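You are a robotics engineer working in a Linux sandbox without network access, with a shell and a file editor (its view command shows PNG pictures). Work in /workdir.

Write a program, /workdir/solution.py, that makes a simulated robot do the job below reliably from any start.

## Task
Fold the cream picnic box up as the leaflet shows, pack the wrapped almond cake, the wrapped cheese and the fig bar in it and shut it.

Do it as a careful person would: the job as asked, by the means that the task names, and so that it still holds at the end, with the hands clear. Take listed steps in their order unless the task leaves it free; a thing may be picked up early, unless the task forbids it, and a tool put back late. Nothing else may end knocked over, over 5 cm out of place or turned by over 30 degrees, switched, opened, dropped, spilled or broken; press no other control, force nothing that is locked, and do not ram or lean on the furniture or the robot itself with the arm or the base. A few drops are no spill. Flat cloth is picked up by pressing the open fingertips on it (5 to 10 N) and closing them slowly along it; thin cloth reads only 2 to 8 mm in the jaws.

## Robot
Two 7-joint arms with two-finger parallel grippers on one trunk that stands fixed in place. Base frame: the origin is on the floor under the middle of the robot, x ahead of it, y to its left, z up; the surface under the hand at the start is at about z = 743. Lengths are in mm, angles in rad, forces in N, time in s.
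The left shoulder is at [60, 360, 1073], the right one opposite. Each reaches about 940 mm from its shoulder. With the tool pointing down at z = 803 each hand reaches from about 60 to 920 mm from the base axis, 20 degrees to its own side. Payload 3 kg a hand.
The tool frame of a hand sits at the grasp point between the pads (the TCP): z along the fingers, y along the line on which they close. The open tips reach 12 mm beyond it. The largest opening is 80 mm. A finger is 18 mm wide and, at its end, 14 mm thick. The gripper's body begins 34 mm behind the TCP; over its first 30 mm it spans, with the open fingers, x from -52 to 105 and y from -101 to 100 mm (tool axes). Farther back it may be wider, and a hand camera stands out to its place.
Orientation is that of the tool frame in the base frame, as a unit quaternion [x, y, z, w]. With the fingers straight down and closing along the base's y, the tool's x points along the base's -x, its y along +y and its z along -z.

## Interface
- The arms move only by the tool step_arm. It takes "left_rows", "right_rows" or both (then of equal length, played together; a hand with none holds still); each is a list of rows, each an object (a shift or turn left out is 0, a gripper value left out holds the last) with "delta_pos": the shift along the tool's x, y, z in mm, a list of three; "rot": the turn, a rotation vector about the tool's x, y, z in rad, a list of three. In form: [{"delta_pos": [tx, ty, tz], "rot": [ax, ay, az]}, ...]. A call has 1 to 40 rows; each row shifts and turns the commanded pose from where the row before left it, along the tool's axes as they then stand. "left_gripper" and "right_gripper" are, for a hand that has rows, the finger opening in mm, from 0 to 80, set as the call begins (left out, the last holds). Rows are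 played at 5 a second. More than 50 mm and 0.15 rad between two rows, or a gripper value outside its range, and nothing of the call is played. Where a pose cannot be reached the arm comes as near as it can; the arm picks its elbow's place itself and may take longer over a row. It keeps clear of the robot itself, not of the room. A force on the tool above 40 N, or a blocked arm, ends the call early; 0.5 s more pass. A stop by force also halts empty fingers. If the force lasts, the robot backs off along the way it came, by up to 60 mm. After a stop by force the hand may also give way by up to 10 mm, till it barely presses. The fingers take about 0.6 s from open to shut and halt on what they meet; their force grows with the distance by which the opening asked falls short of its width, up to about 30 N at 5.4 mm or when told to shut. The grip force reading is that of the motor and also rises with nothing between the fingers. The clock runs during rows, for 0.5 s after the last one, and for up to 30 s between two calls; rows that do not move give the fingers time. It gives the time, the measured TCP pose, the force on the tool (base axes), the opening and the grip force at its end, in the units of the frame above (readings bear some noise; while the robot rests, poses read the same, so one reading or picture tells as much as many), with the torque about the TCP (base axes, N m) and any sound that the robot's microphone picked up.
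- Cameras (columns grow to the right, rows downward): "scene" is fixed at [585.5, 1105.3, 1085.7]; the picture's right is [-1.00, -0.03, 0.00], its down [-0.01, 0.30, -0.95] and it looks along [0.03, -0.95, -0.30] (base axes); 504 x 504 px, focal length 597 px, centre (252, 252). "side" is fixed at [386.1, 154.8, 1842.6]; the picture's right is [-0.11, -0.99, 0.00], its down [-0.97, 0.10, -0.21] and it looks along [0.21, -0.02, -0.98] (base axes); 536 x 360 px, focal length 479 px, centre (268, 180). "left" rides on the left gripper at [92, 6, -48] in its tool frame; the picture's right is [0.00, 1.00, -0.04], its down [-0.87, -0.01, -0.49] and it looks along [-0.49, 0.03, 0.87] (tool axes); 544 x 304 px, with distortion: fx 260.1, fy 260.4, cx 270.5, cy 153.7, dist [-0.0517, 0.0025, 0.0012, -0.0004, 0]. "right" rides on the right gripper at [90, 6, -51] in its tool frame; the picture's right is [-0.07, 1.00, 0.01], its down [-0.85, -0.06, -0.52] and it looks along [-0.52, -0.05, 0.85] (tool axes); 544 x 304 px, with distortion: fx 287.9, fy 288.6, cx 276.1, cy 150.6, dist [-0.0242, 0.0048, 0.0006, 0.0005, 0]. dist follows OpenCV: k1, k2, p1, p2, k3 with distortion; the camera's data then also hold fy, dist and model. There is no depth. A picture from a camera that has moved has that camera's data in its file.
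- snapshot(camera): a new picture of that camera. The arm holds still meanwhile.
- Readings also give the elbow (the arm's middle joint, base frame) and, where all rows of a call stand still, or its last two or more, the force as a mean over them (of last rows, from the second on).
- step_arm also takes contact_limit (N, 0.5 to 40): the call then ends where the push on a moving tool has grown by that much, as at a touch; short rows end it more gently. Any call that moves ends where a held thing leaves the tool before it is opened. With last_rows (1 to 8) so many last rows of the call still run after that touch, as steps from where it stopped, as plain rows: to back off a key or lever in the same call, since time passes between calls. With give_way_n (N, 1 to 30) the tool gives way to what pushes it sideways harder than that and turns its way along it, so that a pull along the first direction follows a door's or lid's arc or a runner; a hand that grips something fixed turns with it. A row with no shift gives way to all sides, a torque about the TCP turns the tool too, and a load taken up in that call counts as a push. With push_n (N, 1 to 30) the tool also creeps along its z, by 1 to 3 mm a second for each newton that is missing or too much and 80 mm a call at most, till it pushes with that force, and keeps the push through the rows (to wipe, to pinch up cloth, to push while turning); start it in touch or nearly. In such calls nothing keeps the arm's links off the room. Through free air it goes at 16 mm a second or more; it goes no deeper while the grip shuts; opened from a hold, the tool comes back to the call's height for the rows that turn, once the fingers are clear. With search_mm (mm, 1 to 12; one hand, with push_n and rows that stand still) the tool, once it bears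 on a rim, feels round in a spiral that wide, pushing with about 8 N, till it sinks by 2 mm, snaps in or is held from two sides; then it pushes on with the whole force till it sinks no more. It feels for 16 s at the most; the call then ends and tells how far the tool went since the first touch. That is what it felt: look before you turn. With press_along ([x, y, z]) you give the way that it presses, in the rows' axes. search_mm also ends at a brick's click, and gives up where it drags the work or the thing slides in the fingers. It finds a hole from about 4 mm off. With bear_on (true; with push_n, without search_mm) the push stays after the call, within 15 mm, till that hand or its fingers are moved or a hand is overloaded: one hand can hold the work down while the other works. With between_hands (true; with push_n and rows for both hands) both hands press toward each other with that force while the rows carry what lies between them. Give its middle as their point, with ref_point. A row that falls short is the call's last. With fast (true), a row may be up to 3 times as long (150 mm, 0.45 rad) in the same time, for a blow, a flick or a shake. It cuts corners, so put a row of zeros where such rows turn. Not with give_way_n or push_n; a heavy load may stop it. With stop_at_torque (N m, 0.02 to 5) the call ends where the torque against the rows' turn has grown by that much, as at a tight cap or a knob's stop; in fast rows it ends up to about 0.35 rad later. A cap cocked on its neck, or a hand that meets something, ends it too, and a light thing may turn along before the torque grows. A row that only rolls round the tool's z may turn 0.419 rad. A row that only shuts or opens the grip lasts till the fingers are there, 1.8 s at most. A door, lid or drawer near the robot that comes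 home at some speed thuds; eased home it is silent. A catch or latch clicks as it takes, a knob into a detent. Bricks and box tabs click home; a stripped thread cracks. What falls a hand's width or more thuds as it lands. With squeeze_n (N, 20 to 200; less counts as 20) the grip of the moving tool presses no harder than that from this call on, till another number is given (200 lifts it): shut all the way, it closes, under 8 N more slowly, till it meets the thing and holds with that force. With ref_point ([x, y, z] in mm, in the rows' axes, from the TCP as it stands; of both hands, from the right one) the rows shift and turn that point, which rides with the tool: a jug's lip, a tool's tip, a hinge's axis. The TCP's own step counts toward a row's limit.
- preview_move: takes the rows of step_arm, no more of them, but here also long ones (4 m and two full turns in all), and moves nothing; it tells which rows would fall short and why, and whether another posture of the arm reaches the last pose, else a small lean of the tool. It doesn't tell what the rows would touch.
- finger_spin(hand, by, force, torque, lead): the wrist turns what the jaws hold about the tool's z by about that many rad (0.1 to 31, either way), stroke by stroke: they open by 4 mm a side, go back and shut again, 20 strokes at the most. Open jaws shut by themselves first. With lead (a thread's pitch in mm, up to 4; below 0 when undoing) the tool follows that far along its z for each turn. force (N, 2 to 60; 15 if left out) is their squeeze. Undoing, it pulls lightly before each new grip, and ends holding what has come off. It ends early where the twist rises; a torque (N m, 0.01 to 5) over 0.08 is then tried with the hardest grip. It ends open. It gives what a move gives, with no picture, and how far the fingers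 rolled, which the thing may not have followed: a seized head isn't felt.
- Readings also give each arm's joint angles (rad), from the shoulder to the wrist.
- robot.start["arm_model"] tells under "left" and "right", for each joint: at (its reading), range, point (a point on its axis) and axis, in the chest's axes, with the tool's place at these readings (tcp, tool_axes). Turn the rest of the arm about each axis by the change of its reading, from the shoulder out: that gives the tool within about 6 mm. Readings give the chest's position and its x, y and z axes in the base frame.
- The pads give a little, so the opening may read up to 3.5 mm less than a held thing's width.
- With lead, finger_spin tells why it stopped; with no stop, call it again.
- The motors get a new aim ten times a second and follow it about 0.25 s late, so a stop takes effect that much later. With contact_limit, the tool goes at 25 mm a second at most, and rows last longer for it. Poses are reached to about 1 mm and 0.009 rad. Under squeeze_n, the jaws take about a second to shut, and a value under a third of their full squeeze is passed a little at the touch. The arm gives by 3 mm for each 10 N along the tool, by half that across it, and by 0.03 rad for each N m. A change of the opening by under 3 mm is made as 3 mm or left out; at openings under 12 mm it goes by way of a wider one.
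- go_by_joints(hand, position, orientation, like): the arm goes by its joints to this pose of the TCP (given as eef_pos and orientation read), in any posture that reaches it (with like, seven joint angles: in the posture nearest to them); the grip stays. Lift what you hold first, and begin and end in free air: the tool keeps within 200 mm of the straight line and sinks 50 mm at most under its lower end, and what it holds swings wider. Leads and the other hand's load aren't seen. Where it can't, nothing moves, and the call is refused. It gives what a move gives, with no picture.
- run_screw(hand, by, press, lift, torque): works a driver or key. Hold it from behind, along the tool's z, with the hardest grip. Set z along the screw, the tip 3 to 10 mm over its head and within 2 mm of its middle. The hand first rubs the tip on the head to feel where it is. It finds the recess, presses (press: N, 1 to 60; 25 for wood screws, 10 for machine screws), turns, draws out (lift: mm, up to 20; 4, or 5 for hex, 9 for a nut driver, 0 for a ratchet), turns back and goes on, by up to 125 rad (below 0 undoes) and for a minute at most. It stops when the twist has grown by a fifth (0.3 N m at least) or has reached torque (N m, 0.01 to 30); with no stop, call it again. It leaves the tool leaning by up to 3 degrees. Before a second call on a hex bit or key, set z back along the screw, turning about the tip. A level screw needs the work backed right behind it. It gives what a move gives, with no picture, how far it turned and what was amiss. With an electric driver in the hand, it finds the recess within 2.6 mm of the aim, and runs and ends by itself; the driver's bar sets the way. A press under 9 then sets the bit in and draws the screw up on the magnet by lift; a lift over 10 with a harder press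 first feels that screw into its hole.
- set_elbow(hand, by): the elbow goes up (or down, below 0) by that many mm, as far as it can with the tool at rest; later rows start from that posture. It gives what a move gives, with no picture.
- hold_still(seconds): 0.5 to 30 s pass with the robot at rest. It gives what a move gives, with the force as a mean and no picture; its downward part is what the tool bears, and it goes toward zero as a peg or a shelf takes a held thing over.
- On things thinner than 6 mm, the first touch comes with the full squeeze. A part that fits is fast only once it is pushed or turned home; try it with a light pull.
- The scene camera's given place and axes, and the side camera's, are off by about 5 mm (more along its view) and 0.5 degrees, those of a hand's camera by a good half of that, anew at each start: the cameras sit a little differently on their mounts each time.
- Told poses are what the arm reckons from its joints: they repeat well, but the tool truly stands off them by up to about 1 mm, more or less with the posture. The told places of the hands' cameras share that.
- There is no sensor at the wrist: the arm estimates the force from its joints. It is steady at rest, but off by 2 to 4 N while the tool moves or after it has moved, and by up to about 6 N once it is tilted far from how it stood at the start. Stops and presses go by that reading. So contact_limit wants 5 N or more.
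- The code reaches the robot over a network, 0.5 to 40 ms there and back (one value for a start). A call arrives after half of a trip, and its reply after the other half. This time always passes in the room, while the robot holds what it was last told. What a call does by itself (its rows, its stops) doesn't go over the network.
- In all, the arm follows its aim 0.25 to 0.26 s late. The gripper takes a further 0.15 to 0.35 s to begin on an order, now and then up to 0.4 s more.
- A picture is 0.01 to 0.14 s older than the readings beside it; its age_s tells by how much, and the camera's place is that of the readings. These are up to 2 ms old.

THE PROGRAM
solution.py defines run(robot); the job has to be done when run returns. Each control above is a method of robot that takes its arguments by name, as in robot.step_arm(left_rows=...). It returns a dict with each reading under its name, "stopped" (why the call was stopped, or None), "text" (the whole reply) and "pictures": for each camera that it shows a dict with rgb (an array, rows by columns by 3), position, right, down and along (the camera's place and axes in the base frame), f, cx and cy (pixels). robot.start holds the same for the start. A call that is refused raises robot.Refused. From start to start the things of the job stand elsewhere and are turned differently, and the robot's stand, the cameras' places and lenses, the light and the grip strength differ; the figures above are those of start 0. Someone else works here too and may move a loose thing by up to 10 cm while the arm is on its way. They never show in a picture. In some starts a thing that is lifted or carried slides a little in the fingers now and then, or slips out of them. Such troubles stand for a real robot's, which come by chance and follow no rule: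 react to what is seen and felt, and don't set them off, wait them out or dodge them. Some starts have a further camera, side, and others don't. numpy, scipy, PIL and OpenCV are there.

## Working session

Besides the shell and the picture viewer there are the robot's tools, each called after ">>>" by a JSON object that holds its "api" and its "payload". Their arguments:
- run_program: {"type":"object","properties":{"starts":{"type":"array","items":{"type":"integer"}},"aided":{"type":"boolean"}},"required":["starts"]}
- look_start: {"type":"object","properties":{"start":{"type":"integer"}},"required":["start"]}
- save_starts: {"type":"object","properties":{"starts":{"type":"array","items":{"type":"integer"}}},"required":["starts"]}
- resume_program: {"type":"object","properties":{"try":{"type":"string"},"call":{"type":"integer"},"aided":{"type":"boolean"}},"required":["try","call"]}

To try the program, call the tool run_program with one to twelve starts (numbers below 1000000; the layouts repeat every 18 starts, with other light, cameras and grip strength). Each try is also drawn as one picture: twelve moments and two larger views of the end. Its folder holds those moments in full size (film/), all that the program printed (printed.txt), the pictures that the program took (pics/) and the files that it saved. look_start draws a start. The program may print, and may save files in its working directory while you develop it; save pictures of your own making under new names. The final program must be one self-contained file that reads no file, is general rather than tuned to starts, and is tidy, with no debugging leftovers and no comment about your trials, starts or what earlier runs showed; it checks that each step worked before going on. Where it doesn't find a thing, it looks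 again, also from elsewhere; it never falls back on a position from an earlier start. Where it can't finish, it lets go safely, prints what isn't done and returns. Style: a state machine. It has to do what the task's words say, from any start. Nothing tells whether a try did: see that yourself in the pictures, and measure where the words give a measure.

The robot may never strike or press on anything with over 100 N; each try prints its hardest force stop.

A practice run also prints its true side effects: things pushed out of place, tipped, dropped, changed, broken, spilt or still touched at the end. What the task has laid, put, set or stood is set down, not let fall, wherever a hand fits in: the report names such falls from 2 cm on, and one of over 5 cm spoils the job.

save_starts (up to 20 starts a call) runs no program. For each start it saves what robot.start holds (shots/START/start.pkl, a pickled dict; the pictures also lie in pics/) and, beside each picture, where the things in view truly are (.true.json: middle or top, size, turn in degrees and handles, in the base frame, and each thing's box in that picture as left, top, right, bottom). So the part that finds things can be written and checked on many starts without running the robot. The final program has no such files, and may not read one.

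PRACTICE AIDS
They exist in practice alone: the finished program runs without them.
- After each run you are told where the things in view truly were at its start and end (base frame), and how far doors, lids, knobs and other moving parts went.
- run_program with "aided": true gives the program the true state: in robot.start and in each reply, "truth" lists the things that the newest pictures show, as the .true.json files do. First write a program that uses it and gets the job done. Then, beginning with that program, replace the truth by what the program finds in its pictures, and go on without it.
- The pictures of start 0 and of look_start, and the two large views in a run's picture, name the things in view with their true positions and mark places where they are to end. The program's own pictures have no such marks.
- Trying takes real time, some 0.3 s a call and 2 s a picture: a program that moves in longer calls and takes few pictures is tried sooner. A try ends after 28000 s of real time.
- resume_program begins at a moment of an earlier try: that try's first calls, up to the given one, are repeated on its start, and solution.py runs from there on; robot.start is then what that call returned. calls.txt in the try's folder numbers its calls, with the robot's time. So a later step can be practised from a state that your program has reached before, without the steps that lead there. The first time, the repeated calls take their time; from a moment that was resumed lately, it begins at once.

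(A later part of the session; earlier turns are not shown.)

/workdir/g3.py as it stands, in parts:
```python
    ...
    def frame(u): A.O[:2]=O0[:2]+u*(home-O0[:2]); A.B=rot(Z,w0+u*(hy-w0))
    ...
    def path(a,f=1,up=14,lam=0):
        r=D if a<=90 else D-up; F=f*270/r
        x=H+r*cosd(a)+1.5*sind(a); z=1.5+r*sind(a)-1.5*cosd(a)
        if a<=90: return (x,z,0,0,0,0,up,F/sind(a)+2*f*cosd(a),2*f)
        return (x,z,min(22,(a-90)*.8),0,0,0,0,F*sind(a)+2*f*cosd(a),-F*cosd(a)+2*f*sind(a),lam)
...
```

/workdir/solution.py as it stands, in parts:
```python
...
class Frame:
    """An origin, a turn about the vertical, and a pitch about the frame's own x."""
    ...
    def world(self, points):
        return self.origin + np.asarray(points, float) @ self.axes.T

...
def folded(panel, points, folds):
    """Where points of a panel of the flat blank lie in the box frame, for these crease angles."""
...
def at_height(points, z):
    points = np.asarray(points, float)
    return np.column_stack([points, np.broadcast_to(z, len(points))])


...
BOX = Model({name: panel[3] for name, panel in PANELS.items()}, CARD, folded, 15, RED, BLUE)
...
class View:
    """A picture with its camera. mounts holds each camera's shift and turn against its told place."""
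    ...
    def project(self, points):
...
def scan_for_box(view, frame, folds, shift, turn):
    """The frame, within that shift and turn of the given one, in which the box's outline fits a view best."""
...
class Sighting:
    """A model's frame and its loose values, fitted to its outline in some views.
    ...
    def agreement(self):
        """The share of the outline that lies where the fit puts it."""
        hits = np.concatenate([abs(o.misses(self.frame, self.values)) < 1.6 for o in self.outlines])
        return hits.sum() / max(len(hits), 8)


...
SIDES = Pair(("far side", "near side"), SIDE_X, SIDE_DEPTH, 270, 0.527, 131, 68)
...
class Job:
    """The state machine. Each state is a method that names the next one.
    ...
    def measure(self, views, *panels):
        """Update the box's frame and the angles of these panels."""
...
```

```bash
cd /workdir && cat src/a_head.py src/b_vision.py
```

```text
"""Fold the cream picnic box, pack the three foods into it and shut it.

Lengths are in mm, angles in degrees, forces in N. The box frame has its origin on the table under the
middle of the floor panel, y toward the lid and z up. The job is the state machine in class Job.
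"""
import re
from collections import Counter, namedtuple
from contextlib import suppress

import cv2
import numpy as np
from scipy.ndimage import gaussian_filter1d, map_coordinates
from scipy.optimize import least_squares
from scipy.spatial.transform import Rotation

LEFT, RIGHT, SCENE = "left", "right", "scene"
HANDS = (LEFT, RIGHT)
X, Y, Z = UPRIGHT = np.eye(3)
DOWN = np.diag([-1.0, 1.0, -1.0])
TIP = (0, 0, 12)        # the middle of the fingertips, in tool axes
FINGER_HALF = 8.6       # half a fingertip's width
SHOULDER = {LEFT: np.array([60.0, 360.0]), RIGHT: np.array([60.0, -360.0])}
NOMINAL_TABLE = 743.0
DIMENSIONS = ("length", "width", "height")


class Setback(Exception):
    """A move was stopped, or a check found that a step has not worked."""


def require(condition, complaint):
    if not condition:
        raise Setback(complaint)


# ---------------------------------------------------------------- geometry

def sind(angle):
    return np.sin(np.radians(angle))


def cosd(angle):
    return np.cos(np.radians(angle))


def rot(axis, angle):
    return cv2.Rodrigues(np.asarray(axis, float) * np.radians(angle))[0]


def rotvec(turn):
    return Rotation.from_matrix(turn).as_rotvec()


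def wrap(angle, middle=0.0, period=360.0):
    return (angle - middle + period / 2) % period + middle - period / 2


def sweep(first, last, step):
    """Even steps from first to last, none longer than step."""
    return np.linspace(first, last, int(np.ceil(abs(last - first) / step)) + 1)


class Frame:
    """An origin, a turn about the vertical, and a pitch about the frame's own x."""

    def __init__(self, origin, yaw, pitch=0.0):
        self.origin, self.yaw, self.pitch = np.array(origin, float), float(yaw), float(pitch)
        self.axes = rot(Z, yaw) @ rot(X, pitch)

    def world(self, points):
        return self.origin + np.asarray(points, float) @ self.axes.T

    def local(self, points):
        return (np.asarray(points, float) - self.origin) @ self.axes

    def pose(self, point, turn=UPRIGHT, tool_point=TIP):
        """The TCP pose that puts tool_point at point, with the downward hand turned by turn."""
        axes = self.axes @ turn @ DOWN
        return self.world(point) - axes @ np.asarray(tool_point, float), axes

    def at(self, point):
        """This frame with its origin moved to one of its points."""
        return Frame(self.world(point), self.yaw, self.pitch)

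    def swung(self, pivot, yaw=0, pitch=0):
        """This frame, turned about one of its points."""
        return Frame(self.world(pivot), self.yaw + yaw, self.pitch + pitch).at(np.negative(pivot))

    def toward(self, place, share=1.0):
        """This frame, moved by that share of the way to place = (x, y, yaw)."""
        goal = np.array([place[0], place[1], self.origin[2]])
        return Frame(self.origin + share * (goal - self.origin), self.yaw + share * (place[2] - self.yaw))

    def near(self, place):
        return np.linalg.norm(self.origin[:2] - place[:2]) < 25 and abs(self.yaw - place[2]) < 6


# ---------------------------------------------------------------- the box

CARD = 3.0                                  # thickness; the creases lie half way up
SIDE_X, SIDE_DEPTH, EAR_Y = 96.5, 51.5, 98.0
WING_X, WING_DEPTH = 91.5, 43.7
FRONT_Y, TOP_Y, INNER_Y = -101.6, -152.5, -159.3
BACK_Y, LID_Y, FLAP_Y = 101.5, 152.4, 345.5
RIM_Y = -98.2                               # the middle of the doubled front wall


def cut_pattern():
    """The flat blank: {panel: (parent, point on its crease, direction away from the crease, outline)}."""
    def strip(half0, y0, half1, y1):
        return [(-half0, y0), (half0, y0), (half1, y1), (-half1, y1)]

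    panels = {
        "floor": (None, None, None, strip(SIDE_X, FRONT_Y, SIDE_X, BACK_Y)),
        "front": ("floor", (0, FRONT_Y), -Y, strip(99, FRONT_Y, 99, TOP_Y)),
        "top": ("front", (0, TOP_Y), -Y, strip(95, TOP_Y, 95, INNER_Y)),
        "inner": ("top", (0, INNER_Y), -Y, strip(95, INNER_Y, 91.5, -210)),
        "back": ("floor", (0, BACK_Y), Y, strip(97, BACK_Y, 97, LID_Y)),
        "lid": ("back", (0, LID_Y), Y, strip(WING_X, LID_Y, WING_X, FLAP_Y)),
        "flap": ("lid", (0, FLAP_Y), Y, strip(88, FLAP_Y, 76, 388)),
    }
    wing = [(157, 0), (158, 9), (163, 18), (173, 28), (187, 37), (203, 45), (320, 45), (337, 0)]
    for side, s in (("near", -1), ("far", 1)):
        x0, x1 = s * SIDE_X, s * (SIDE_X + SIDE_DEPTH)
        panels[side + " side"] = ("floor", (x0, 0), s * X, [(x0, -EAR_Y), (x1, -EAR_Y), (x1, EAR_Y), (x0, EAR_Y)])
        panels[side + " wing"] = ("lid", (s * WING_X, 0), s * X, [(s * (WING_X + r), y) for y, r in wing])
        for end, e, tip in (("front", -1, 160), ("back", 1, 155)):
            ear = [(100, EAR_Y), (146, EAR_Y), (146, tip - 20), (136, tip), (100, tip)]
            panels[f"{side} {end} ear"] = (side + " side", (0, e * EAR_Y), e * Y, [(s * x, e * y) for x, y in ear])
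    return panels


PANELS = cut_pattern()


def folded(panel, points, folds):
    """Where points of a panel of the flat blank lie in the box frame, for these crease angles."""
    points = np.asarray(points, float)
    while PANELS[panel][0]:
        parent, crease, outward, _ = PANELS[panel]
        if folds.get(panel):
            pivot = np.array([*crease, CARD / 2])
            points = pivot + (points - pivot) @ rot((outward[1], -outward[0], 0), folds[panel]).T
        panel = parent
    return points


def carried_by(panel):
    """A panel and all those that hang on it."""
    return [panel] + [name for child, (parent, *_) in PANELS.items() if parent == panel for name in carried_by(child)]


def stretched(_, points, sizes):
    """Points of a food of the usual size, moved for one that is so many percent longer, wider and higher."""
    return np.asarray(points, float) * [1 + sizes.get(name, 0) / 100 for name in DIMENSIONS]


def along_outline(outline, spacing):
    """Points along a polygon, and the direction of the edge at each."""
    points, directions = [], []
    corners = np.asarray(outline, float)
    for a, b in zip(corners, np.roll(corners, -1, 0)):
        length = np.linalg.norm(b - a)
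        count = max(1, int(length / spacing))
        points += [a + (b - a) * (i + 0.5) / count for i in range(count)]
        directions += [(b - a) / length] * count
    return np.array(points), np.array(directions)


def at_height(points, z):
    points = np.asarray(points, float)
    return np.column_stack([points, np.broadcast_to(z, len(points))])


# ---------------------------------------------------------------- vision

# A thing made of flat slabs. place moves a slab's points for given values (crease angles, or sizes), which may be off
# by doubt. Against its background the thing has more of the colour strong and less of the colour weak, but for the
# places where it is lettered.
Model = namedtuple("Model", "outlines thickness place doubt strong weak lettered", defaults=[False])
RED, GREEN, BLUE = np.eye(3, dtype=np.float32)
BOX = Model({name: panel[3] for name, panel in PANELS.items()}, CARD, folded, 15, RED, BLUE)


def lookup(image, pixels):
    """The image's values at these pixels; NaN outside the picture."""
    pixels = np.nan_to_num(pixels, nan=-9.0)
    return map_coordinates(image, [pixels[..., 1], pixels[..., 0]], order=1, cval=np.nan)


def unit_normals(steps):
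    normals = np.stack([steps[..., 1], -steps[..., 0]], -1)
    return normals / (np.linalg.norm(normals, axis=-1, keepdims=True) + 1e-9)


class View:
    """A picture with its camera. mounts holds each camera's shift and turn against its told place."""

    def __init__(self, camera, picture, mounts):
        self.camera, self.mounts = camera, mounts
        self.rgb = np.asarray(picture["rgb"], np.float32)
        self.position = np.array(picture["position"], float)
        self.axes = np.array([picture["right"], picture["down"], picture["along"]], float).T
        self.focal = np.array([picture["f"], picture.get("fy") or picture["f"]], float)
        self.centre = np.array([picture["cx"], picture["cy"]], float) - 0.5
        self.distortion = picture["dist"] if picture.get("dist") is not None else np.zeros(5)
        smooth = cv2.GaussianBlur(self.rgb, (0, 0), 1.0) + 10
        self.warmth = np.log(smooth[..., 0] / smooth[..., 2])      # the card is warmer than the table
        self.slopes = np.gradient(np.log(smooth.sum(2)))[::-1]

    def placement(self):
        mount = self.mounts[self.camera]
        return self.position + self.axes @ mount[:3], self.axes @ rot(mount[3:], 1)

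    def project(self, points):
        position, axes = self.placement()
        seen = (points - position) @ axes
        depth = np.where(seen[..., 2] > 5, seen[..., 2], np.nan)
        x, y = seen[..., 0] / depth, seen[..., 1] / depth
        k1, k2, p1, p2, k3 = self.distortion
        r2 = np.minimum(x * x + y * y, 2.5)
        gain = 1 + r2 * (k1 + r2 * (k2 + r2 * k3))
        bent = [x * gain + 2 * p1 * x * y + p2 * (r2 + 2 * x * x), y * gain + p1 * (r2 + 2 * y * y) + 2 * p2 * x * y]
        return self.centre + self.focal * np.stack(bent, -1)

    def cover(self, model, frame, values):
        """The part of the picture that a model covers."""
        mask = np.zeros(self.rgb.shape[:2], np.uint8)
        for slab, outline in model.outlines.items():
            corners = np.vstack([at_height(outline, 0), at_height(outline, model.thickness)])
            pixels = self.project(frame.world(model.place(slab, corners, values)))
            pixels = pixels[np.isfinite(pixels).all(1)]
            if len(pixels) > 2:
                hull = cv2.convexHull(np.round(np.clip(pixels, -3000, 3000) * 8).astype(np.int32))
                cv2.fillConvexPoly(mask, hull, 1, shift=3)
        return mask.astype(np.float32)


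class Silhouette:
    """The points on a model's edges that a view shows against the background, but for those of the ignored slabs."""

    def __init__(self, view, model, frame, values, ignored=(), spacing=7):
        def pixels(slab, points, z):
            return view.project(frame.world(model.place(slab, at_height(points, z), values)))

        mask = view.cover(model, frame, values)
        self.view, self.model, self.points, self.directions = view, model, {}, {}
        for name, outline in model.outlines.items():
            points, directions = along_outline(outline, spacing)
            lower, upper = pixels(name, points, 0), pixels(name, points, model.thickness)
            normals = unit_normals(pixels(name, points + directions, 0) - lower)
            kept, ways = [], []
            for sign in (1, -1):
                on_top = np.sum((upper - lower) * normals, 1) * sign > 0
                edge = np.where(on_top[:, None], upper, lower)
                inside, near, far = (lookup(mask, edge + sign * d * normals) for d in (-3, 2, 6))
                free = (inside > 0.9) & (near < 0.1) & (far < 0.1) & (name not in ignored)
                kept.append(at_height(points, model.thickness * on_top)[free])
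                ways.append(at_height(sign * directions, 0)[free])
            self.points[name], self.directions[name] = np.vstack(kept), np.vstack(ways)
        self.normals = unit_normals(self.pixels(frame, values, 1) - self.pixels(frame, values))
        self.found = None

    def local(self, values, ahead=0):
        return np.vstack([self.model.place(name, points + ahead * self.directions[name], values)
                          for name, points in self.points.items()])

    def pixels(self, frame, values, ahead=0):
        return self.view.project(frame.world(self.local(values, ahead)))

    def search(self, frame, values, reach):
        """Look for the edge within reach pixels of each point, in a colour mix in which shadows do not show."""
        start = self.pixels(frame, values)
        offsets = np.arange(-reach - 3, reach + 3.1, 0.5)
        lines = start[:, None] + offsets[:, None] * self.normals[:, None]
        beside = unit_normals(self.normals)[:, None]
        strong, weak = (sum(lookup(image, lines + d * beside) for d in (-1.2, 0, 1.2)) + 15
                        for image in (self.view.rgb @ self.model.strong, self.view.rgb @ self.model.weak))
        ratio = np.min(gaussian_filter1d(strong, 3, axis=1) / gaussian_filter1d(weak, 3, axis=1), 1, keepdims=True)
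        colour = (strong - ratio * weak) / np.max(strong, 1, keepdims=True)
        if self.model.lettered:
            colour = np.maximum.accumulate(colour[:, ::-1], 1)[:, ::-1]
        where, steepness = steepest_fall(colour, offsets)
        where = np.where((steepness > 0.025) & (abs(where) <= reach), where, np.nan)
        self.found = start + where[:, None] * self.normals

    def misses(self, frame, values):
        return np.sum((self.found - self.pixels(frame, values)) * self.normals, 1)


def steepest_fall(profiles, offsets):
    """For each profile: the offset at which it falls most steeply, and that slope."""
    step = offsets[1] - offsets[0]
    slope = np.nan_to_num(-gaussian_filter1d(profiles, 2, axis=1, order=1, mode="nearest") / step)
    peak = np.argmax(slope[:, 1:-1], 1) + 1
    before, top, after = (slope[np.arange(len(slope)), peak + i] for i in (-1, 0, 1))
    return offsets[peak] + step * np.clip((after - before) / (2 * (2 * top - before - after) + 1e-9), -1, 1), top


def scan_for_box(view, frame, folds, shift, turn):
    """The frame, within that shift and turn of the given one, in which the box's outline fits a view best."""
    outline = Silhouette(view, BOX, frame, folds, spacing=14)
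    points, ahead = outline.local(folds), outline.local(folds, 1)
    steps = sweep(-shift, shift, 12)
    origins = frame.origin + np.array([(x, y, 0) for x in steps for y in steps])
    best = (-np.inf, frame)
    for yaw in frame.yaw + sweep(-turn, turn, 4):
        turned = Frame(frame.origin, yaw)
        normals = unit_normals(view.project(turned.world(ahead)) - view.project(turned.world(points)))
        pixels = view.project(origins[:, None] + points @ turned.axes.T)
        contrast = lookup(view.warmth, pixels - 4 * normals) - lookup(view.warmth, pixels + 4 * normals)
        scores = np.clip(np.nan_to_num(contrast), -0.2, 0.2).sum(1)
        if scores.max() > best[0]:
            best = (scores.max(), Frame(origins[scores.argmax()], yaw))
    return best[1]


class Sighting:
    """A model's frame and its loose values, fitted to its outline in some views.

    The frame's height may be off by height_doubt. With calibrate, the cameras' mounts are fitted as well."""

    def __init__(self, views, model, frame, values, loose=(), ignored=(), height_doubt=0.01, calibrate=False,
                 reaches=(12, 6, 3)):
        self.frame, self.values = frame, dict(values)
        mounts = views[0].mounts
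        cameras = sorted({view.camera for view in views}) if calibrate else []
        doubts = [300, 300, height_doubt, 90] + [model.doubt] * len(loose)
        for camera in cameras:
            doubts += [5, 5, 8, 0.5, 0.5, 0.5] if camera == SCENE else [3, 3, 4, 0.3, 0.3, 0.3]
        doubts = np.array(doubts, float)
        state = np.concatenate([np.zeros(4 + len(loose))] + [mounts[camera] for camera in cameras])

        def residuals(guess):
            self.frame = Frame(frame.origin + guess[:3], frame.yaw + guess[3], frame.pitch)
            self.values.update({name: values.get(name, 0) + change for name, change in zip(loose, guess[4:])})
            mounts.update(zip(cameras, guess[4 + len(loose):].reshape(-1, 6)))
            misses = np.nan_to_num(np.concatenate([o.misses(self.frame, self.values) for o in self.outlines]))
            return np.concatenate([0.7 * misses / (1 + (misses / slack) ** 2) ** 0.4, guess / doubts])

        for reach in reaches:
            slack = reach / 3
            self.outlines = [Silhouette(view, model, self.frame, self.values, ignored) for view in views]
            for outline in self.outlines:
                outline.search(self.frame, self.values, reach)
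            state = least_squares(residuals, state, method="lm", x_scale=np.minimum(doubts, 3), ftol=1e-4).x
            residuals(state)

    def agreement(self):
        """The share of the outline that lies where the fit puts it."""
        hits = np.concatenate([abs(o.misses(self.frame, self.values)) < 1.6 for o in self.outlines])
        return hits.sum() / max(len(hits), 8)


def likeliest(views, frame, folds, panel, guesses):
    """The guess at some crease angles with which a panel's edges lie best on lines in the pictures, and the box
    covers most that is card."""
    _, crease, outward, _ = PANELS[panel]
    edges = {}
    for name in carried_by(panel):
        points, directions = along_outline(PANELS[name][3], 4)
        moving = (points - crease) @ outward[:2] > 6
        edges[name] = np.array([at_height(p[moving], CARD / 2) for p in (points, points + directions)])
    likenesses = []
    for view in views:
        mask = view.cover(BOX, frame, folds)
        require(0 < mask.mean() < 1, "the box is out of sight")
        card, table = (np.median(view.warmth[part]) for part in (mask > 0, cv2.dilate(mask, np.ones((41, 41))) > mask))
        likenesses.append(np.clip((view.warmth - table) / max(card - table, 0.05), 0.2, 0.8) - 0.5)

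    def score(guess):
        trial, total = {**folds, **guess}, 0
        here, ahead = frame.world(np.hstack([folded(name, points, trial) for name, points in edges.items()]))
        for view, likeness in zip(views, likenesses):
            pixels = view.project(here)
            normals = unit_normals(view.project(ahead) - pixels)
            across = pixels + np.multiply.outer(sweep(-3, 3, 1), normals)
            slope = sum(lookup(view.slopes[i], across) * normals[:, i] for i in (0, 1))
            total += np.minimum(abs(np.nan_to_num(slope)), 0.1).sum()
            total += 0.013 * np.sum(view.cover(BOX, frame, trial) * likeness)
        return total

    return max(guesses, key=score)
```

View /workdir/runs/088_start18018/film.png

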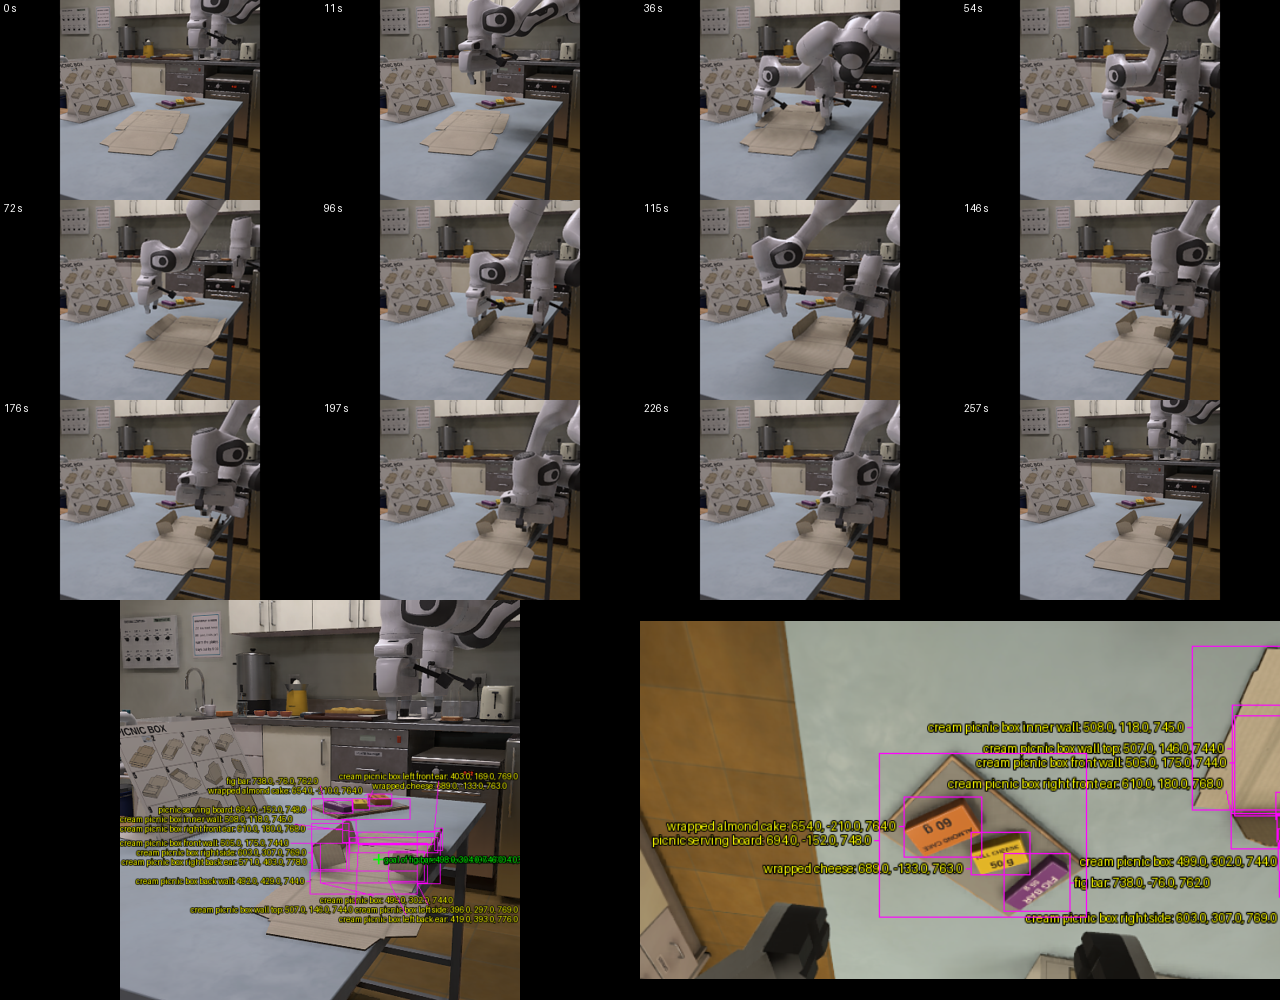

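```bash
cd /workdir && cat > r1.py <<'EOF'
import sys, json, glob, os, importlib.util
import numpy as np, cv2
from PIL import Image
spec = importlib.util.spec_from_file_location("sol", os.environ.get("SOL", "solution.py")); S = importlib.util.module_from_spec(spec); spec.loader.exec_module(S)
def load(run, name, mounts):
    d = json.load(open(f"{run}/pics/{name}.json")); d["rgb"] = np.array(Image.open(f"{run}/pics/{name}.png").convert("RGB"))
    return S.View(name.split("_")[1], d, mounts)
def names(run):
    return [os.path.basename(p)[:-4] for p in sorted(glob.glob(f"{run}/pics/*.png")) if not os.path.basename(p).startswith("000")]
def draw(v, frame, folds):
    im = cv2.resize(v.rgb.astype(np.uint8), None, fx=2, fy=2, interpolation=cv2.INTER_CUBIC)
    for n, o in S.BOX.outlines.items():
        p = v.project(frame.world(S.folded(n, S.at_height(o, 1.5), folds)))
        if np.isfinite(p).all():
            cv2.polylines(im, [np.round((p*2+0.5)*8).astype(np.int32)], True, (255,0,0), 1, cv2.LINE_AA, 3)
    return im
if __name__ == "__main__":
    run = "runs/088_start18018"
    mounts = {c: np.zeros(6) for c in ("left","right","scene")}
    n = names(run); print(n)
    v0 = load(run, n[0], mounts)
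    fr = S.scan_for_box(v0, S.Frame((570,190,743),0), {}, 240, 88)
    fr = S.Sighting([v0], S.BOX, fr, {}, height_doubt=10).frame
    views = [load(run, k, mounts) for k in n[1:7]]
    s = S.Sighting(views, S.BOX, fr, {}, height_doubt=10, calibrate=True, reaches=(30,12,6,3))
    print(s.frame.origin, s.frame.yaw, s.agreement())
    job = S.Job.__new__(S.Job); job.mounts = mounts
    job.box = S.Frame((500,305,s.frame.origin[2]),3); job.folds = {"near side":76,"far side":76}
    for trio in (("068_left","070_right","071_scene"),("093_left","095_right","096_scene"),("111_left","113_right","114_scene"),("129_left","131_right","132_scene"),("148_left","150_right","151_scene")):
        vs = [load(run,k,mounts) for k in trio]
        job.measure(vs, *S.SIDES.panels, *S.BACK_EARS)
        print(trio[0], job.box.origin.round(1), round(job.box.yaw,1), {k: round(float(x),1) for k,x in job.folds.items()})
        ims = [draw(v, job.box, job.folds) for v in vs]
        Image.fromarray(np.vstack(ims[:2])).save(f"v/ear_{trio[0]}.png")
        job.folds.update({"far back ear": 97, "near back ear": 90})
EOF
python3 r1.py
```

```text
['001_scene', '005_left', '007_right', '008_scene', '011_left', '013_right', '014_scene', '019_scene', '043_left', '046_right', '047_scene', '052_scene', '068_left', '070_right', '071_scene', '073_scene', '093_left', '095_right', '096_scene', '098_scene', '111_left', '113_right', '114_scene', '116_scene', '129_left', '131_right', '132_scene', '134_scene', '148_left', '150_right', '151_scene']
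[685.68231191 231.05758723 743.05943358] 10.936538454576423 0.968722073279714
068_left [499.  304.4 743.1] 3.3 {'near side': 76.8, 'far side': 75.8, 'far back ear': 0.0, 'near back ear': 0.0}
093_left [498.  304.5 743.1] 3.3 {'near side': 75.3, 'far side': 69.0, 'far back ear': 97.5, 'near back ear': -7.5}
111_left [497.2 303.7 743.1] 3.3 {'near side': 74.5, 'far side': 69.3, 'far back ear': 97.5, 'near back ear': -7.5}
129_left [498.4 303.5 743.1] 3.1 {'near side': 74.9, 'far side': 69.0, 'far back ear': 97.5, 'near back ear': -7.5}
148_left [497.5 303.2 743.1] 3.1 {'near side': 74.8, 'far side': 68.9, 'far back ear': 97.5, 'near back ear': -7.5}
```

View /workdir/v/ear_093_left.png

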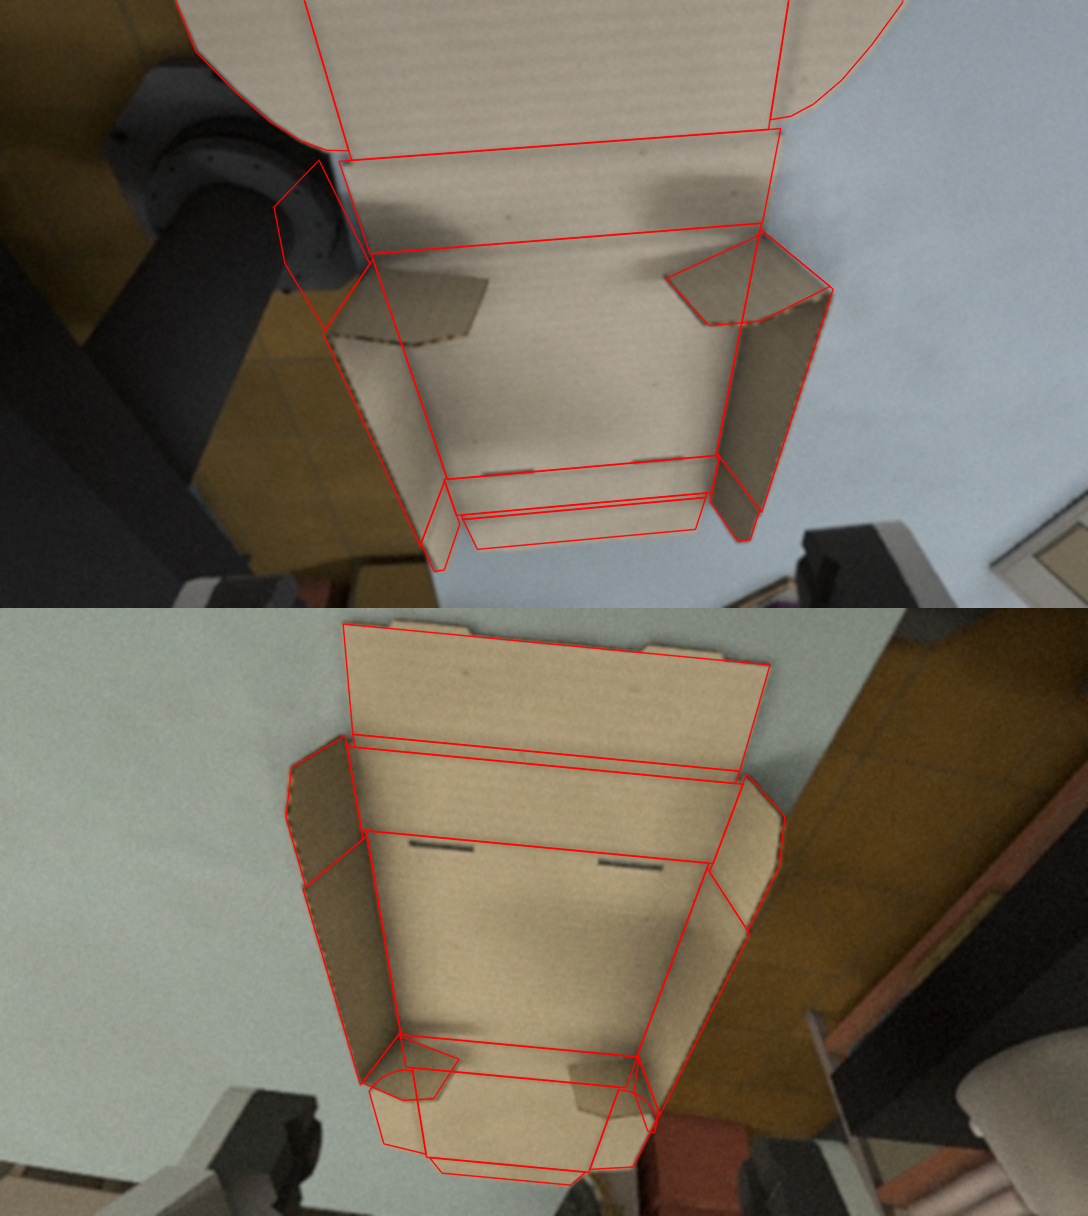

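View /workdir/runs/088_start18018/pics/096_scene.png

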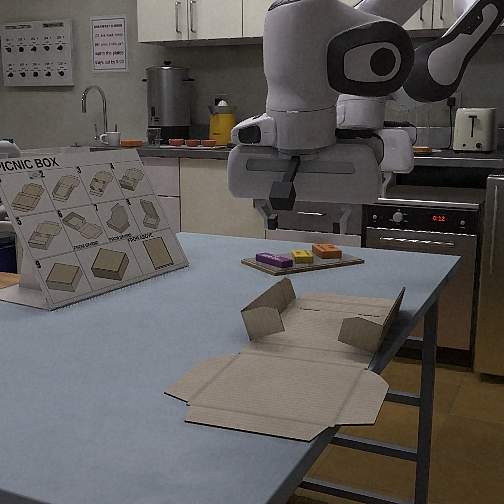

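```bash
cd /workdir && ls runs | awk -F_ '{print $1}' | uniq -c | tail -22 | tr '\n' ' '; echo; cat src/z_dev.py | head -80; ls runs/086*; for r in runs/088_start18021 runs/082_start7206; do ls $r/pics | grep png | sed 's/.png//' | tr '\n' ' '; echo; done
```

```text
      3 067       1 068       8 069       1 070       1 071       1 072       1 073       3 074       6 075       6 076       1 077       6 078       3 079       1 080       1 081      12 082       1 083       1 084       1 085       1 086      12 087      12 088 


# ================= dev harness
import pickle, base64, sys, time, traceback
SHORT={'left side':'L','right side':'R','left front ear':'LF','right front ear':'RF','left back ear':'LB','right back ear':'RB','front wall':'F','wall top':'T','inner wall':'I','back wall':'B','lid':'Lid','left lid wing':'LW','right lid wing':'RW','lid flap':'Fl'}
class Quit(BaseException): pass
class Spy:
    def __init__(s,robot):
        s.r=robot; s.start=robot.start; s.Refused=robot.Refused; s.n=0; s.trace=[]; s.job=None; s.pics=[]
    def __getattr__(s,name):
        def f(**k):
            fr=sys._getframe(1); st=[]
            while fr:
                if isinstance(fr.f_locals.get('self'),Job) and fr.f_code.co_name not in ('run','wrapped'): st.append((fr.f_code.co_name,fr.f_lineno))
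                fr=fr.f_back
            if HOOK: k=HOOK(s,name,k,st) or k
            rep=getattr(s.r,name)(**k); s.n+=1
            e=dict(kind='call',n=s.n,name=name,stack=st[::-1],args={a:(len(v) if a.endswith('rows') else v) for a,v in k.items()},last={a:v for a,v in rep.items() if a!='pictures'},aim=dict(s.job.arms.aim))
            if s.job.box is not None: e['box']=(s.job.box.origin,s.job.box.yaw)
            if name=='snapshot':
                p=dict(rep['pictures'][k['camera']]); p['rgb']=cv2.imencode('.png',np.asarray(p['rgb']))[1]; e['pic']=p
            s.trace.append(e); return rep
        return f
HOOK=None
LAST=[]; _init=Sighting.__init__
def _logged(s,*a,**k): _init(s,*a,**k); LAST[:]=LAST[-1:]+[s]
Sighting.__init__=_logged
JOB=[]; _refit=Food.refit; _like=Food.likeness; _choose=Food.choose_grip
def refit(s,*v):
    f0=s.frame; a=_refit(s,*v); JOB[0].note('food',name=s.name,views=[v.n for v in s.views],frame0=(f0.origin,f0.yaw),frame=(s.frame.origin,s.frame.yaw),size=stretched(s.name,USUAL_SIZE[s.name],s.stretch),agree=a,mounts=dict(JOB[0].mounts),casts=s.casts); return a
def like(s,*a): w=_like(s,*a); JOB[0].note('text',text=f"w{100*w:.0f}"); return w
def choose(s,n): r=_choose(s,n); JOB[0].note('text',text=f"room{r:.0f}@{s.offset}"); return r
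Food.refit=refit; Food.likeness=like; Food.choose_grip=choose
class DevJob(Job):
    def note(self,kind,**k): self.spy.trace.append(dict(kind=kind,n=self.spy.n,state=self.state,**k))
    def view(self,camera):
        v=Job.view(self,camera); v.n=self.spy.n; return v
    def probe(self,name,views): self.note('probe',name=name,views=[v.n for v in views],box=(self.box.origin,self.box.yaw),folds=dict(self.folds),mounts=dict(self.mounts))
    def sight(self,views,frame,folds,loose=(),**o):
        pre=dict(views=[v.n for v in views],box0=(frame.origin,frame.yaw),folds0=dict(folds),mounts=dict(self.mounts),loose=self.__dict__.pop('panels',loose),options=o)
        try: Job.sight(self,views,frame,folds,loose,**o)
        finally: self.note('sight',box=(LAST[-1].frame.origin,LAST[-1].frame.yaw),folds=dict(LAST[-1].values),agree=LAST[-1].agreement(),**pre)
    def measure(self,views,*panels):
        self.note('measure',views=[v.n for v in views],box0=(self.box.origin,self.box.yaw),folds0=dict(self.folds),mounts=dict(self.mounts),panels=panels)
        self.panels=panels; return Job.measure(self,views,*panels)
    def box_has_moved(self):
        m=Job.box_has_moved(self); self.note('moved',here=LAST[-2].agreement(),best=LAST[-1].agreement()); return m
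    def check_shut(self):
        r=Job.check_shut(self); self.note('text',text=f"(a{100*LAST[-1].agreement():.0f} Lid{LAST[-1].values['lid']:.1f})"); return r
    def memory(self):
        d={k:v for k,v in self.__dict__.items() if k not in ('arms','spy','blank_views','food','food_views') and not callable(v)}
        def enc(v):
            if isinstance(v,Frame): return ('Frame',v.origin,v.yaw,v.pitch)
            if type(v).__name__=='Food': return ('Food',[enc(x) for x in v])
            if type(v) is dict: return {a:enc(b) for a,b in v.items()}
            return v
        return pickle.dumps(dict(job=enc(d),aim=self.arms.aim,arms={k:getattr(self.arms,k) for k in('clicks','pinching','home')},n=self.spy.n))
    def __getattribute__(self,name):
        v=object.__getattribute__(self,name)
        if name!='state' and name==object.__getattribute__(self,'__dict__').get('state') and sys._getframe(1).f_code.co_name=='run':
            self.note('state',memory=self.memory())
            if name in STOP_AT: raise Quit
        return v
def run(robot):
    spy=Spy(robot)
    if RESUME:
        m=pickle.loads(base64.b64decode(RESUME)); job=DevJob.__new__(DevJob); job.arms=Arms(spy)
        def dec(v):
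            if type(v) is tuple and len(v) and isinstance(v[0],str) and v[0]=='Frame': return Frame(*v[1:])
            if type(v) is tuple and len(v) and isinstance(v[0],str) and v[0]=='Food': return Food(*[dec(x) for x in v[1]])
            if type(v) is dict: return {a:dec(b) for a,b in v.items()}
            return v
        spy.start=dict(spy.start,pictures={h:dict(position=np.zeros(3),along=np.zeros(3)) for h in HANDS}); job=DevJob(spy)
        job.__dict__.update(dec(m['job'])); job.arms.aim=m['aim']; job.arms.__dict__.update(m.get('arms',{})); spy.n=m['n']
        if FORCE_STATE: job.state=FORCE_STATE
    else: job=DevJob(spy)
    job.spy=spy; spy.job=job; JOB[:]=[job]
    import builtins
    globals()['print']=lambda *a,**k:(job.note('print',text=' '.join(map(str,a))),builtins.print(*a,**k))
    try: job.run()
calls.txt
film
film.png
pics
printed.txt
solution.py
000_left 000_right 000_scene 000_side 001_scene 005_left 007_right 008_scene 011_left 013_right 014_scene 019_scene 042_left 044_right 045_scene 050_scene 065_left 067_right 068_scene 070_scene 090_left 093_right 094_scene 096_scene 113_right 116_right 117_scene 131_right 134_right 135_scene 168_left 170_right 171_scene 174_scene 184_left 186_right 187_scene 189_scene 211_left 213_right 214_scene 217_scene 232_left 234_right 235_scene 239_scene 252_left 254_right 255_scene 259_right 262_right 265_right 268_right 272_right 275_right 278_right 344_right 346_scene 348_right 354_right 358_right 361_right 364_right 367_right 370_right 374_right 377_right 449_right 451_scene 453_right 459_right 463_right 466_right 469_right 472_right 475_right 478_right 482_right 485_right 488_right 537_right 539_scene 541_right 547_right 551_left 553_right 554_scene 558_scene 561_scene 585_left 587_right 588_scene 
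000_left 000_right 000_scene 000_side 001_scene 004_left 007_right 008_scene 011_left 013_right 014_scene 019_scene 042_left 044_right 045_scene 050_scene 066_left 068_right 069_scene 071_scene 091_left 093_right 094_scene 096_scene 112_right 115_right 116_scene 129_right 132_right 133_scene 167_left 169_right 170_scene 173_scene 182_left 184_right 185_scene 187_scene 209_left 211_right 212_scene 215_scene 230_left 232_right 233_scene 237_scene 250_left 252_right 253_scene 256_scene 264_left 266_right 267_scene 271_scene 284_left 286_right 287_scene 291_scene 304_left 306_right 307_scene 311_right 314_right 317_right 320_right 323_right 326_right 419_right 421_scene 423_right 429_right 433_right 436_right 439_right 443_right 446_right 449_right 505_right 507_scene 509_right 515_right 519_right 522_right 525_right 528_right 531_right 534_right 602_right 604_scene 606_right 612_right 615_left 617_right 618_scene 622_scene 625_scene 649_left 651_right 652_scene 
```

```bash
cd /workdir && cat src/d_arms.py
```

```text
# ---------------------------------------------------------------- the arms

class Arms:
    """The two hands, moved along lists of TCP poses (position, axes)."""
    MIDDLE_YAW = {LEFT: -65, RIGHT: 105}        # each wrist turns half a circle either way from here

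    def __init__(self, robot):
        self.robot, self.reading, self.clicks = robot, dict(robot.start), 0
        self.home = {hand: self.pose(hand) for hand in HANDS}
        self.aim = dict(self.home)
        self.pinching = set()

    def call(self, control, **arguments):
        try:
            reply = getattr(self.robot, control)(**arguments)
        except self.robot.Refused as refusal:
            self.aim = {hand: self.pose(hand) for hand in HANDS}
            raise Setback(f"the robot refused: {refusal}")
        self.reading.update(reply)
        self.clicks += sum(line.count("click") for line in re.findall("heard:.*", reply["text"]))
        return reply

    def pose(self, hand):
        axes = Rotation.from_quat(self.reading[hand + "_orientation"]).as_matrix()
        return np.array(self.reading[hand + "_eef_pos"], float), axes

    def point(self, hand, tool_point=TIP):
        position, axes = self.pose(hand)
        return position + axes @ tool_point

    def gap(self, hand):
        return self.reading[hand + "_finger_gap"]

    def grip_force(self, hand):
        return self.reading[hand + "_gripper_force"]

    def lag(self, hand):
        """How far the hand has stayed above its aim."""
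        return self.pose(hand)[0][2] - self.aim[hand][0][2]

    def shifted(self, hand, shift):
        position, axes = self.aim[hand]
        return position + shift, axes

    def coordinates(self, hand, pose):
        """A pose as position, lean and yaw: blended in these, the wrist never winds past its stops."""
        turn = pose[1] @ DOWN
        quaternion = Rotation.from_matrix(turn).as_quat()
        yaw = wrap(2 * np.degrees(np.arctan2(*quaternion[2:])), self.MIDDLE_YAW[hand])
        return np.array([*pose[0], *np.degrees(rotvec(turn @ rot(Z, -yaw))[:2]), yaw])

    def plan(self, paths, step, turn):
        """The hands' poses row by row, at most step and turn apart."""
        rows, here = [], np.array([self.coordinates(hand, self.aim[hand]) for hand in paths])
        for index in range(max(map(len, paths.values()))):
            there = np.array([self.coordinates(hand, path[min(index, len(path) - 1)]) for hand, path in paths.items()])
            change = there - here
            length = max(*np.linalg.norm(change[:, :3], axis=1) / step,
                         *(np.linalg.norm(change[:, 3:5], axis=1) + abs(change[:, 5])) / turn)
            for row in np.linspace(here, there, int(length) + 2)[1:]:
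                rows.append({hand: (c[:3], rot((*c[3:5], 0), 1) @ rot(Z, c[5]) @ DOWN) for hand, c in zip(paths, row)})
            here = there
        return rows

    def move(self, paths, step=40, turn=8, gap=None, free=False):
        """Play {hand: poses}. A stop is a setback, and so is a pose out of reach or card that slips from a pinch.

        A free move ends clear of everything: it may fall short, and the aim, which drifts, is reckoned anew there."""
        rows, bridge, jaws = self.plan(paths, step, turn), [], {}
        if gap is not None:
            jaws = {hand + "_gripper": float(np.clip(gap, 0, 80)) for hand in paths}
            self.pinching -= set(paths)
        while rows:
            batch = {hand + "_rows": [self.row_to(hand, row[hand]) for row in rows[:40]] for hand in paths}
            reply = self.call("step_arm", **batch, **jaws)
            stopped = reply.get("stopped")
            short = re.search(r"out of reach.*?row (\d+).*?short by ([\d.]+) mm and ([\d.]+) rad", reply["text"])
            played = 40
            if stopped or short:
                self.aim.update({hand: self.pose(hand) for hand in (HANDS if stopped else paths)})
            if stopped:
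                require("held thing left" in stopped, stopped)
                played = int(re.search(r"row (\d+)|$", stopped)[1] or 40)
            elif short:
                require(free or (float(short[2]) <= 8 and float(short[3]) <= 0.06), short[0])
                played = int(short[1])
            require(all(map(self.holds_card, self.pinching)), "the card has slipped out of the fingers")
            rows = rows[max(played, len(bridge), 1):]
            if rows:
                bridge = self.plan({hand: [rows[0][hand]] for hand in paths}, step, turn)
                rows = bridge + rows[1:]
        if free:
            self.aim.update({hand: (self.pose(hand)[0], self.aim[hand][1]) for hand in paths})

    def row_to(self, hand, pose):
        position, axes = self.aim[hand]
        self.aim[hand] = pose
        return {"delta_pos": ((pose[0] - position) @ axes).tolist(), "rot": rotvec(axes.T @ pose[1]).tolist()}

    def go(self, hand, *poses, **options):
        self.move({hand: poses}, **options)

    def grip(self, hand, gap):
        self.go(hand, self.aim[hand], gap=gap)

    def holds_card(self, hand):
        return 1 < self.gap(hand) < 14

    def pinch(self, hand):
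        self.grip(hand, 0)
        require(self.holds_card(hand), f"the {hand} hand has missed the card")
        self.pinching.add(hand)

    def unwind(self, hand):
        """Bring an arm whose upper arm has twisted round back to the plain posture, the elbow up."""
        if abs(self.reading[hand + "_joint angles"][2]) < 0.5:
            return
        position, axes = self.aim[hand]
        bearing = np.arctan2(*(position[:2] - SHOULDER[hand])[::-1])
        twist = bearing - np.radians(self.coordinates(hand, self.aim[hand])[5])
        mirror = 1 if hand == RIGHT else -1
        with suppress(Setback):
            self.call("go_by_joints", hand=hand, like=[mirror * bearing, 0.5, 0, 1.9, 0, 0.9, mirror * twist],
                      position=position.tolist(), orientation=Rotation.from_matrix(axes).as_quat().tolist())

    def lower_elbow(self, hand, height):
        """Make room for the other arm. The arm itself picks the side to which its elbow swings."""
        with suppress(Setback):
            self.call("set_elbow", hand=hand, by=float(height - self.reading[hand + "_elbow"][2]))
        require(self.reading[hand + "_elbow"][1] / SHOULDER[hand][1] > 0.5, "the elbow has swung inward")

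    def withdraw(self, hand, back, up=0):
        """Draw the hand back along its fingers, then raise it."""
        away = -back * self.aim[hand][1][:, 2]
        self.go(hand, self.shifted(hand, away), self.shifted(hand, away + up * Z), step=20, free=True)

    def part(self, distance):
        """Raise the hands just enough not to scrape the table, and move them away from each other."""
        way = (self.point(LEFT) - self.point(RIGHT)) * (1, 1, 0)
        way *= distance / np.linalg.norm(way)
        self.move({hand: [self.shifted(hand, 4 * Z), self.shifted(hand, 6 * Z + sign * way)]
                   for hand, sign in zip(HANDS, (1, -1))}, step=4, free=True)

    def touch_down(self, *hands):
        """Lower these hands in small steps until each stays behind its aim, resting on what is under it."""
        free_lag = {hand: self.lag(hand) for hand in hands}
        for _ in range(12):
            self.move({hand: [self.shifted(hand, -1.5 * Z)] for hand in hands})
            hands = [hand for hand in hands if self.lag(hand) - free_lag[hand] < 2]
            if not hands:
                return
        raise Setback("the table is not where it seemed")

    def wait(self, seconds):
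        self.call("hold_still", seconds=seconds)


Stance = namedtuple("Stance", "x z lean up push bear finger swivel roll", defaults=(0,) * 7)
# Two opposite panels, the left hand's first: their crease and depth, the moment that folds them (N mm), how far the
# arms give across them (mm/N), the angle to push them to, and the angle that they must keep after springing back.
Pair = namedtuple("Pair", "panels crease depth moment give top enough")
SIDES = Pair(("far side", "near side"), SIDE_X, SIDE_DEPTH, 270, 0.527, 131, 68)
WINGS = Pair(("far wing", "near wing"), WING_X, WING_DEPTH, 220, 0.38, 153, 82)


class Squeeze:
    """Both open hands, mirrored, with the flanks of their fingers on the outer edges of two opposite panels.

    A stance places the contact at (x, z), up above the fingertips, on the finger at that y (0: on both). The hand
    leans outward, swivels about the vertical and rolls about x. It pushes inward and bears down with the given
    forces by aiming past the contact as far as the arm gives. A dict gives each hand a stance of its own."""
    SIGN = {LEFT: 1, RIGHT: -1}

    def __init__(self, arms, frame, pair, table_level):
        self.arms, self.frame, self.pair, self.table_level = arms, frame, pair, table_level
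        self.give = np.array([[pair.give, 0, 0.12], [0, 0, 0], [0.13, 0, 0.45]])
        self.edge = pair.crease + pair.depth - 0.5
        self.rest = {}

    def pose(self, hand, stance, frame=None):
        s, stance = self.SIGN[hand], stance[hand] if isinstance(stance, dict) else stance
        point = (s * stance.x, stance.finger, stance.z + self.table_level[hand])
        turn = rot(Z, s * stance.swivel) @ rot(Y, s * stance.lean) @ rot(X, stance.roll)
        contact = (s * FINGER_HALF, stance.finger, TIP[2] - stance.up)
        return (frame or self.frame).pose(point - self.give @ (s * stance.push, 0, stance.bear), turn, contact)

    def go(self, *stances, **options):
        self.arms.move({hand: [self.pose(hand, stance) for stance in stances] for hand in HANDS}, **options)

    def carry(self, stance, frames):
        self.arms.move({hand: [self.pose(hand, stance, f) for f in frames] for hand in HANDS}, step=10, turn=2.5)
        self.frame = frames[-1]

    def contact(self, hand, up=0):
        return self.frame.local(self.arms.point(hand, (self.SIGN[hand] * FINGER_HALF, 0, TIP[2] - up)))

    def check_hold(self, stance):
        """With nothing between them, the hands close in to their aims."""
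        span = self.contact(LEFT, stance.up)[0] - self.contact(RIGHT, stance.up)[0]
        require(span > 2 * stance.x - 1.2 * self.pair.give * stance.push, "the card has slipped from between the hands")

    def outside(self, angle, reach):
        """(x, z) on the outer face of a panel folded by angle, that far from its crease."""
        return (self.pair.crease + reach * cosd(angle) + CARD / 2 * sind(angle),
                CARD / 2 + reach * sind(angle) - CARD / 2 * cosd(angle))

    def buckling(self, angle, lean, moment, most):
        """The stance that pushes a panel's edge toward its crease hard enough to bend it."""
        x, z = self.outside(angle, self.pair.depth)
        return Stance(x, z, min(lean, 0), 12, min(most, moment / (z - CARD / 2) + 5 * cosd(angle)), 5 * sind(angle))

    def ease(self, first, last):
        """Let the new creases set, then follow the panels as they spring back; gives the last stance."""
        stances = [Stance(*self.outside(angle, self.pair.depth), 0, 12, 2) for angle in sweep(first, last, 3)]
        self.arms.wait(3)
        self.go(*stances)
        return stances[-1]

    def pushing(self, angle, share=1.0, clear=(0, 0)):
        """The stances that push creased panels on: by their edges, and past upright with the tips on their faces.

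        The edges lie high on the fingers, so a panel that runs ahead waits at upright for the other. From there on the
        tips also press toward the creases, so that the table keeps the box from sliding. A panel that is folded far
        enough is only backed up at its foot. With clear, the hands stand that far outward and upward."""
        _, crease, depth, moment, _, _, enough = self.pair
        stances, alone = {}, max(self.rest.values()) >= enough
        up = min(17 if alone else depth - 21, self.outside(min(self.rest.values()), depth)[1] - 4)
        for hand, rest in self.rest.items():
            fold = max(angle, rest + 10)
            load = share * min(1, (fold - rest) / 25)
            if rest >= enough:
                push = np.interp(angle, (60, 90), (0, 6))
                stance = Stance(crease + CARD / 2, max(5.5, depth - 43), push=share * push)
            elif fold < 90:
                push = (moment / depth + 2 * cosd(fold)) / sind(fold)
                stance = Stance(*self.outside(fold, depth), 0, up, load * push, load * 2)
            else:
                across, along = load * moment / (depth - up), load * np.interp(fold, (90, 100), (2, 2 if alone else 6))
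                stance = Stance(*self.outside(fold, depth - up), np.clip(0.8 * (fold - 93), 0, 20), 0,
                                across * sind(fold) + along * cosd(fold), along * sind(fold) - across * cosd(fold))
            stances[hand] = stance._replace(x=stance.x + clear[0], z=stance.z + clear[1])
        return stances

    def hover(self, folds):
        """Bring the hands over the table beside the two creased panels."""
        self.rest = {hand: folds[panel] for hand, panel in zip(HANDS, self.pair.panels)}
        stances = [self.pushing(0, clear=(26, height)) for height in (130, 60)]
        for hand in HANDS:
            self.arms.go(hand, *[self.pose(hand, stance) for stance in stances], gap=70, free=True)

    def nip(self, frames):
        """Take the panels lightly between the hands, and carry them along these frames."""
        self.go(self.pushing(0, clear=(26, -4)), step=10, free=True)
        self.go(self.pushing(0, clear=(6, -4)), self.pushing(0), step=3)
        self.carry(self.pushing(0), frames)

    def overfold(self, end):
        """Push the panels over, let the creases set, and ease back to end."""
        top = self.pair.top
        self.go(*[self.pushing(a) for a in (*sweep(min(self.rest.values()) + 10, 89, 3), 90, 90, 90, 90)])
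        self.go(*[self.pushing(a) for a in sweep(92, top, 3)])
        self.arms.wait(4)
        self.go(*[self.pushing(a, max(0, 1 - (top - a) / 35)) for a in sweep(top, end, 8)])
```

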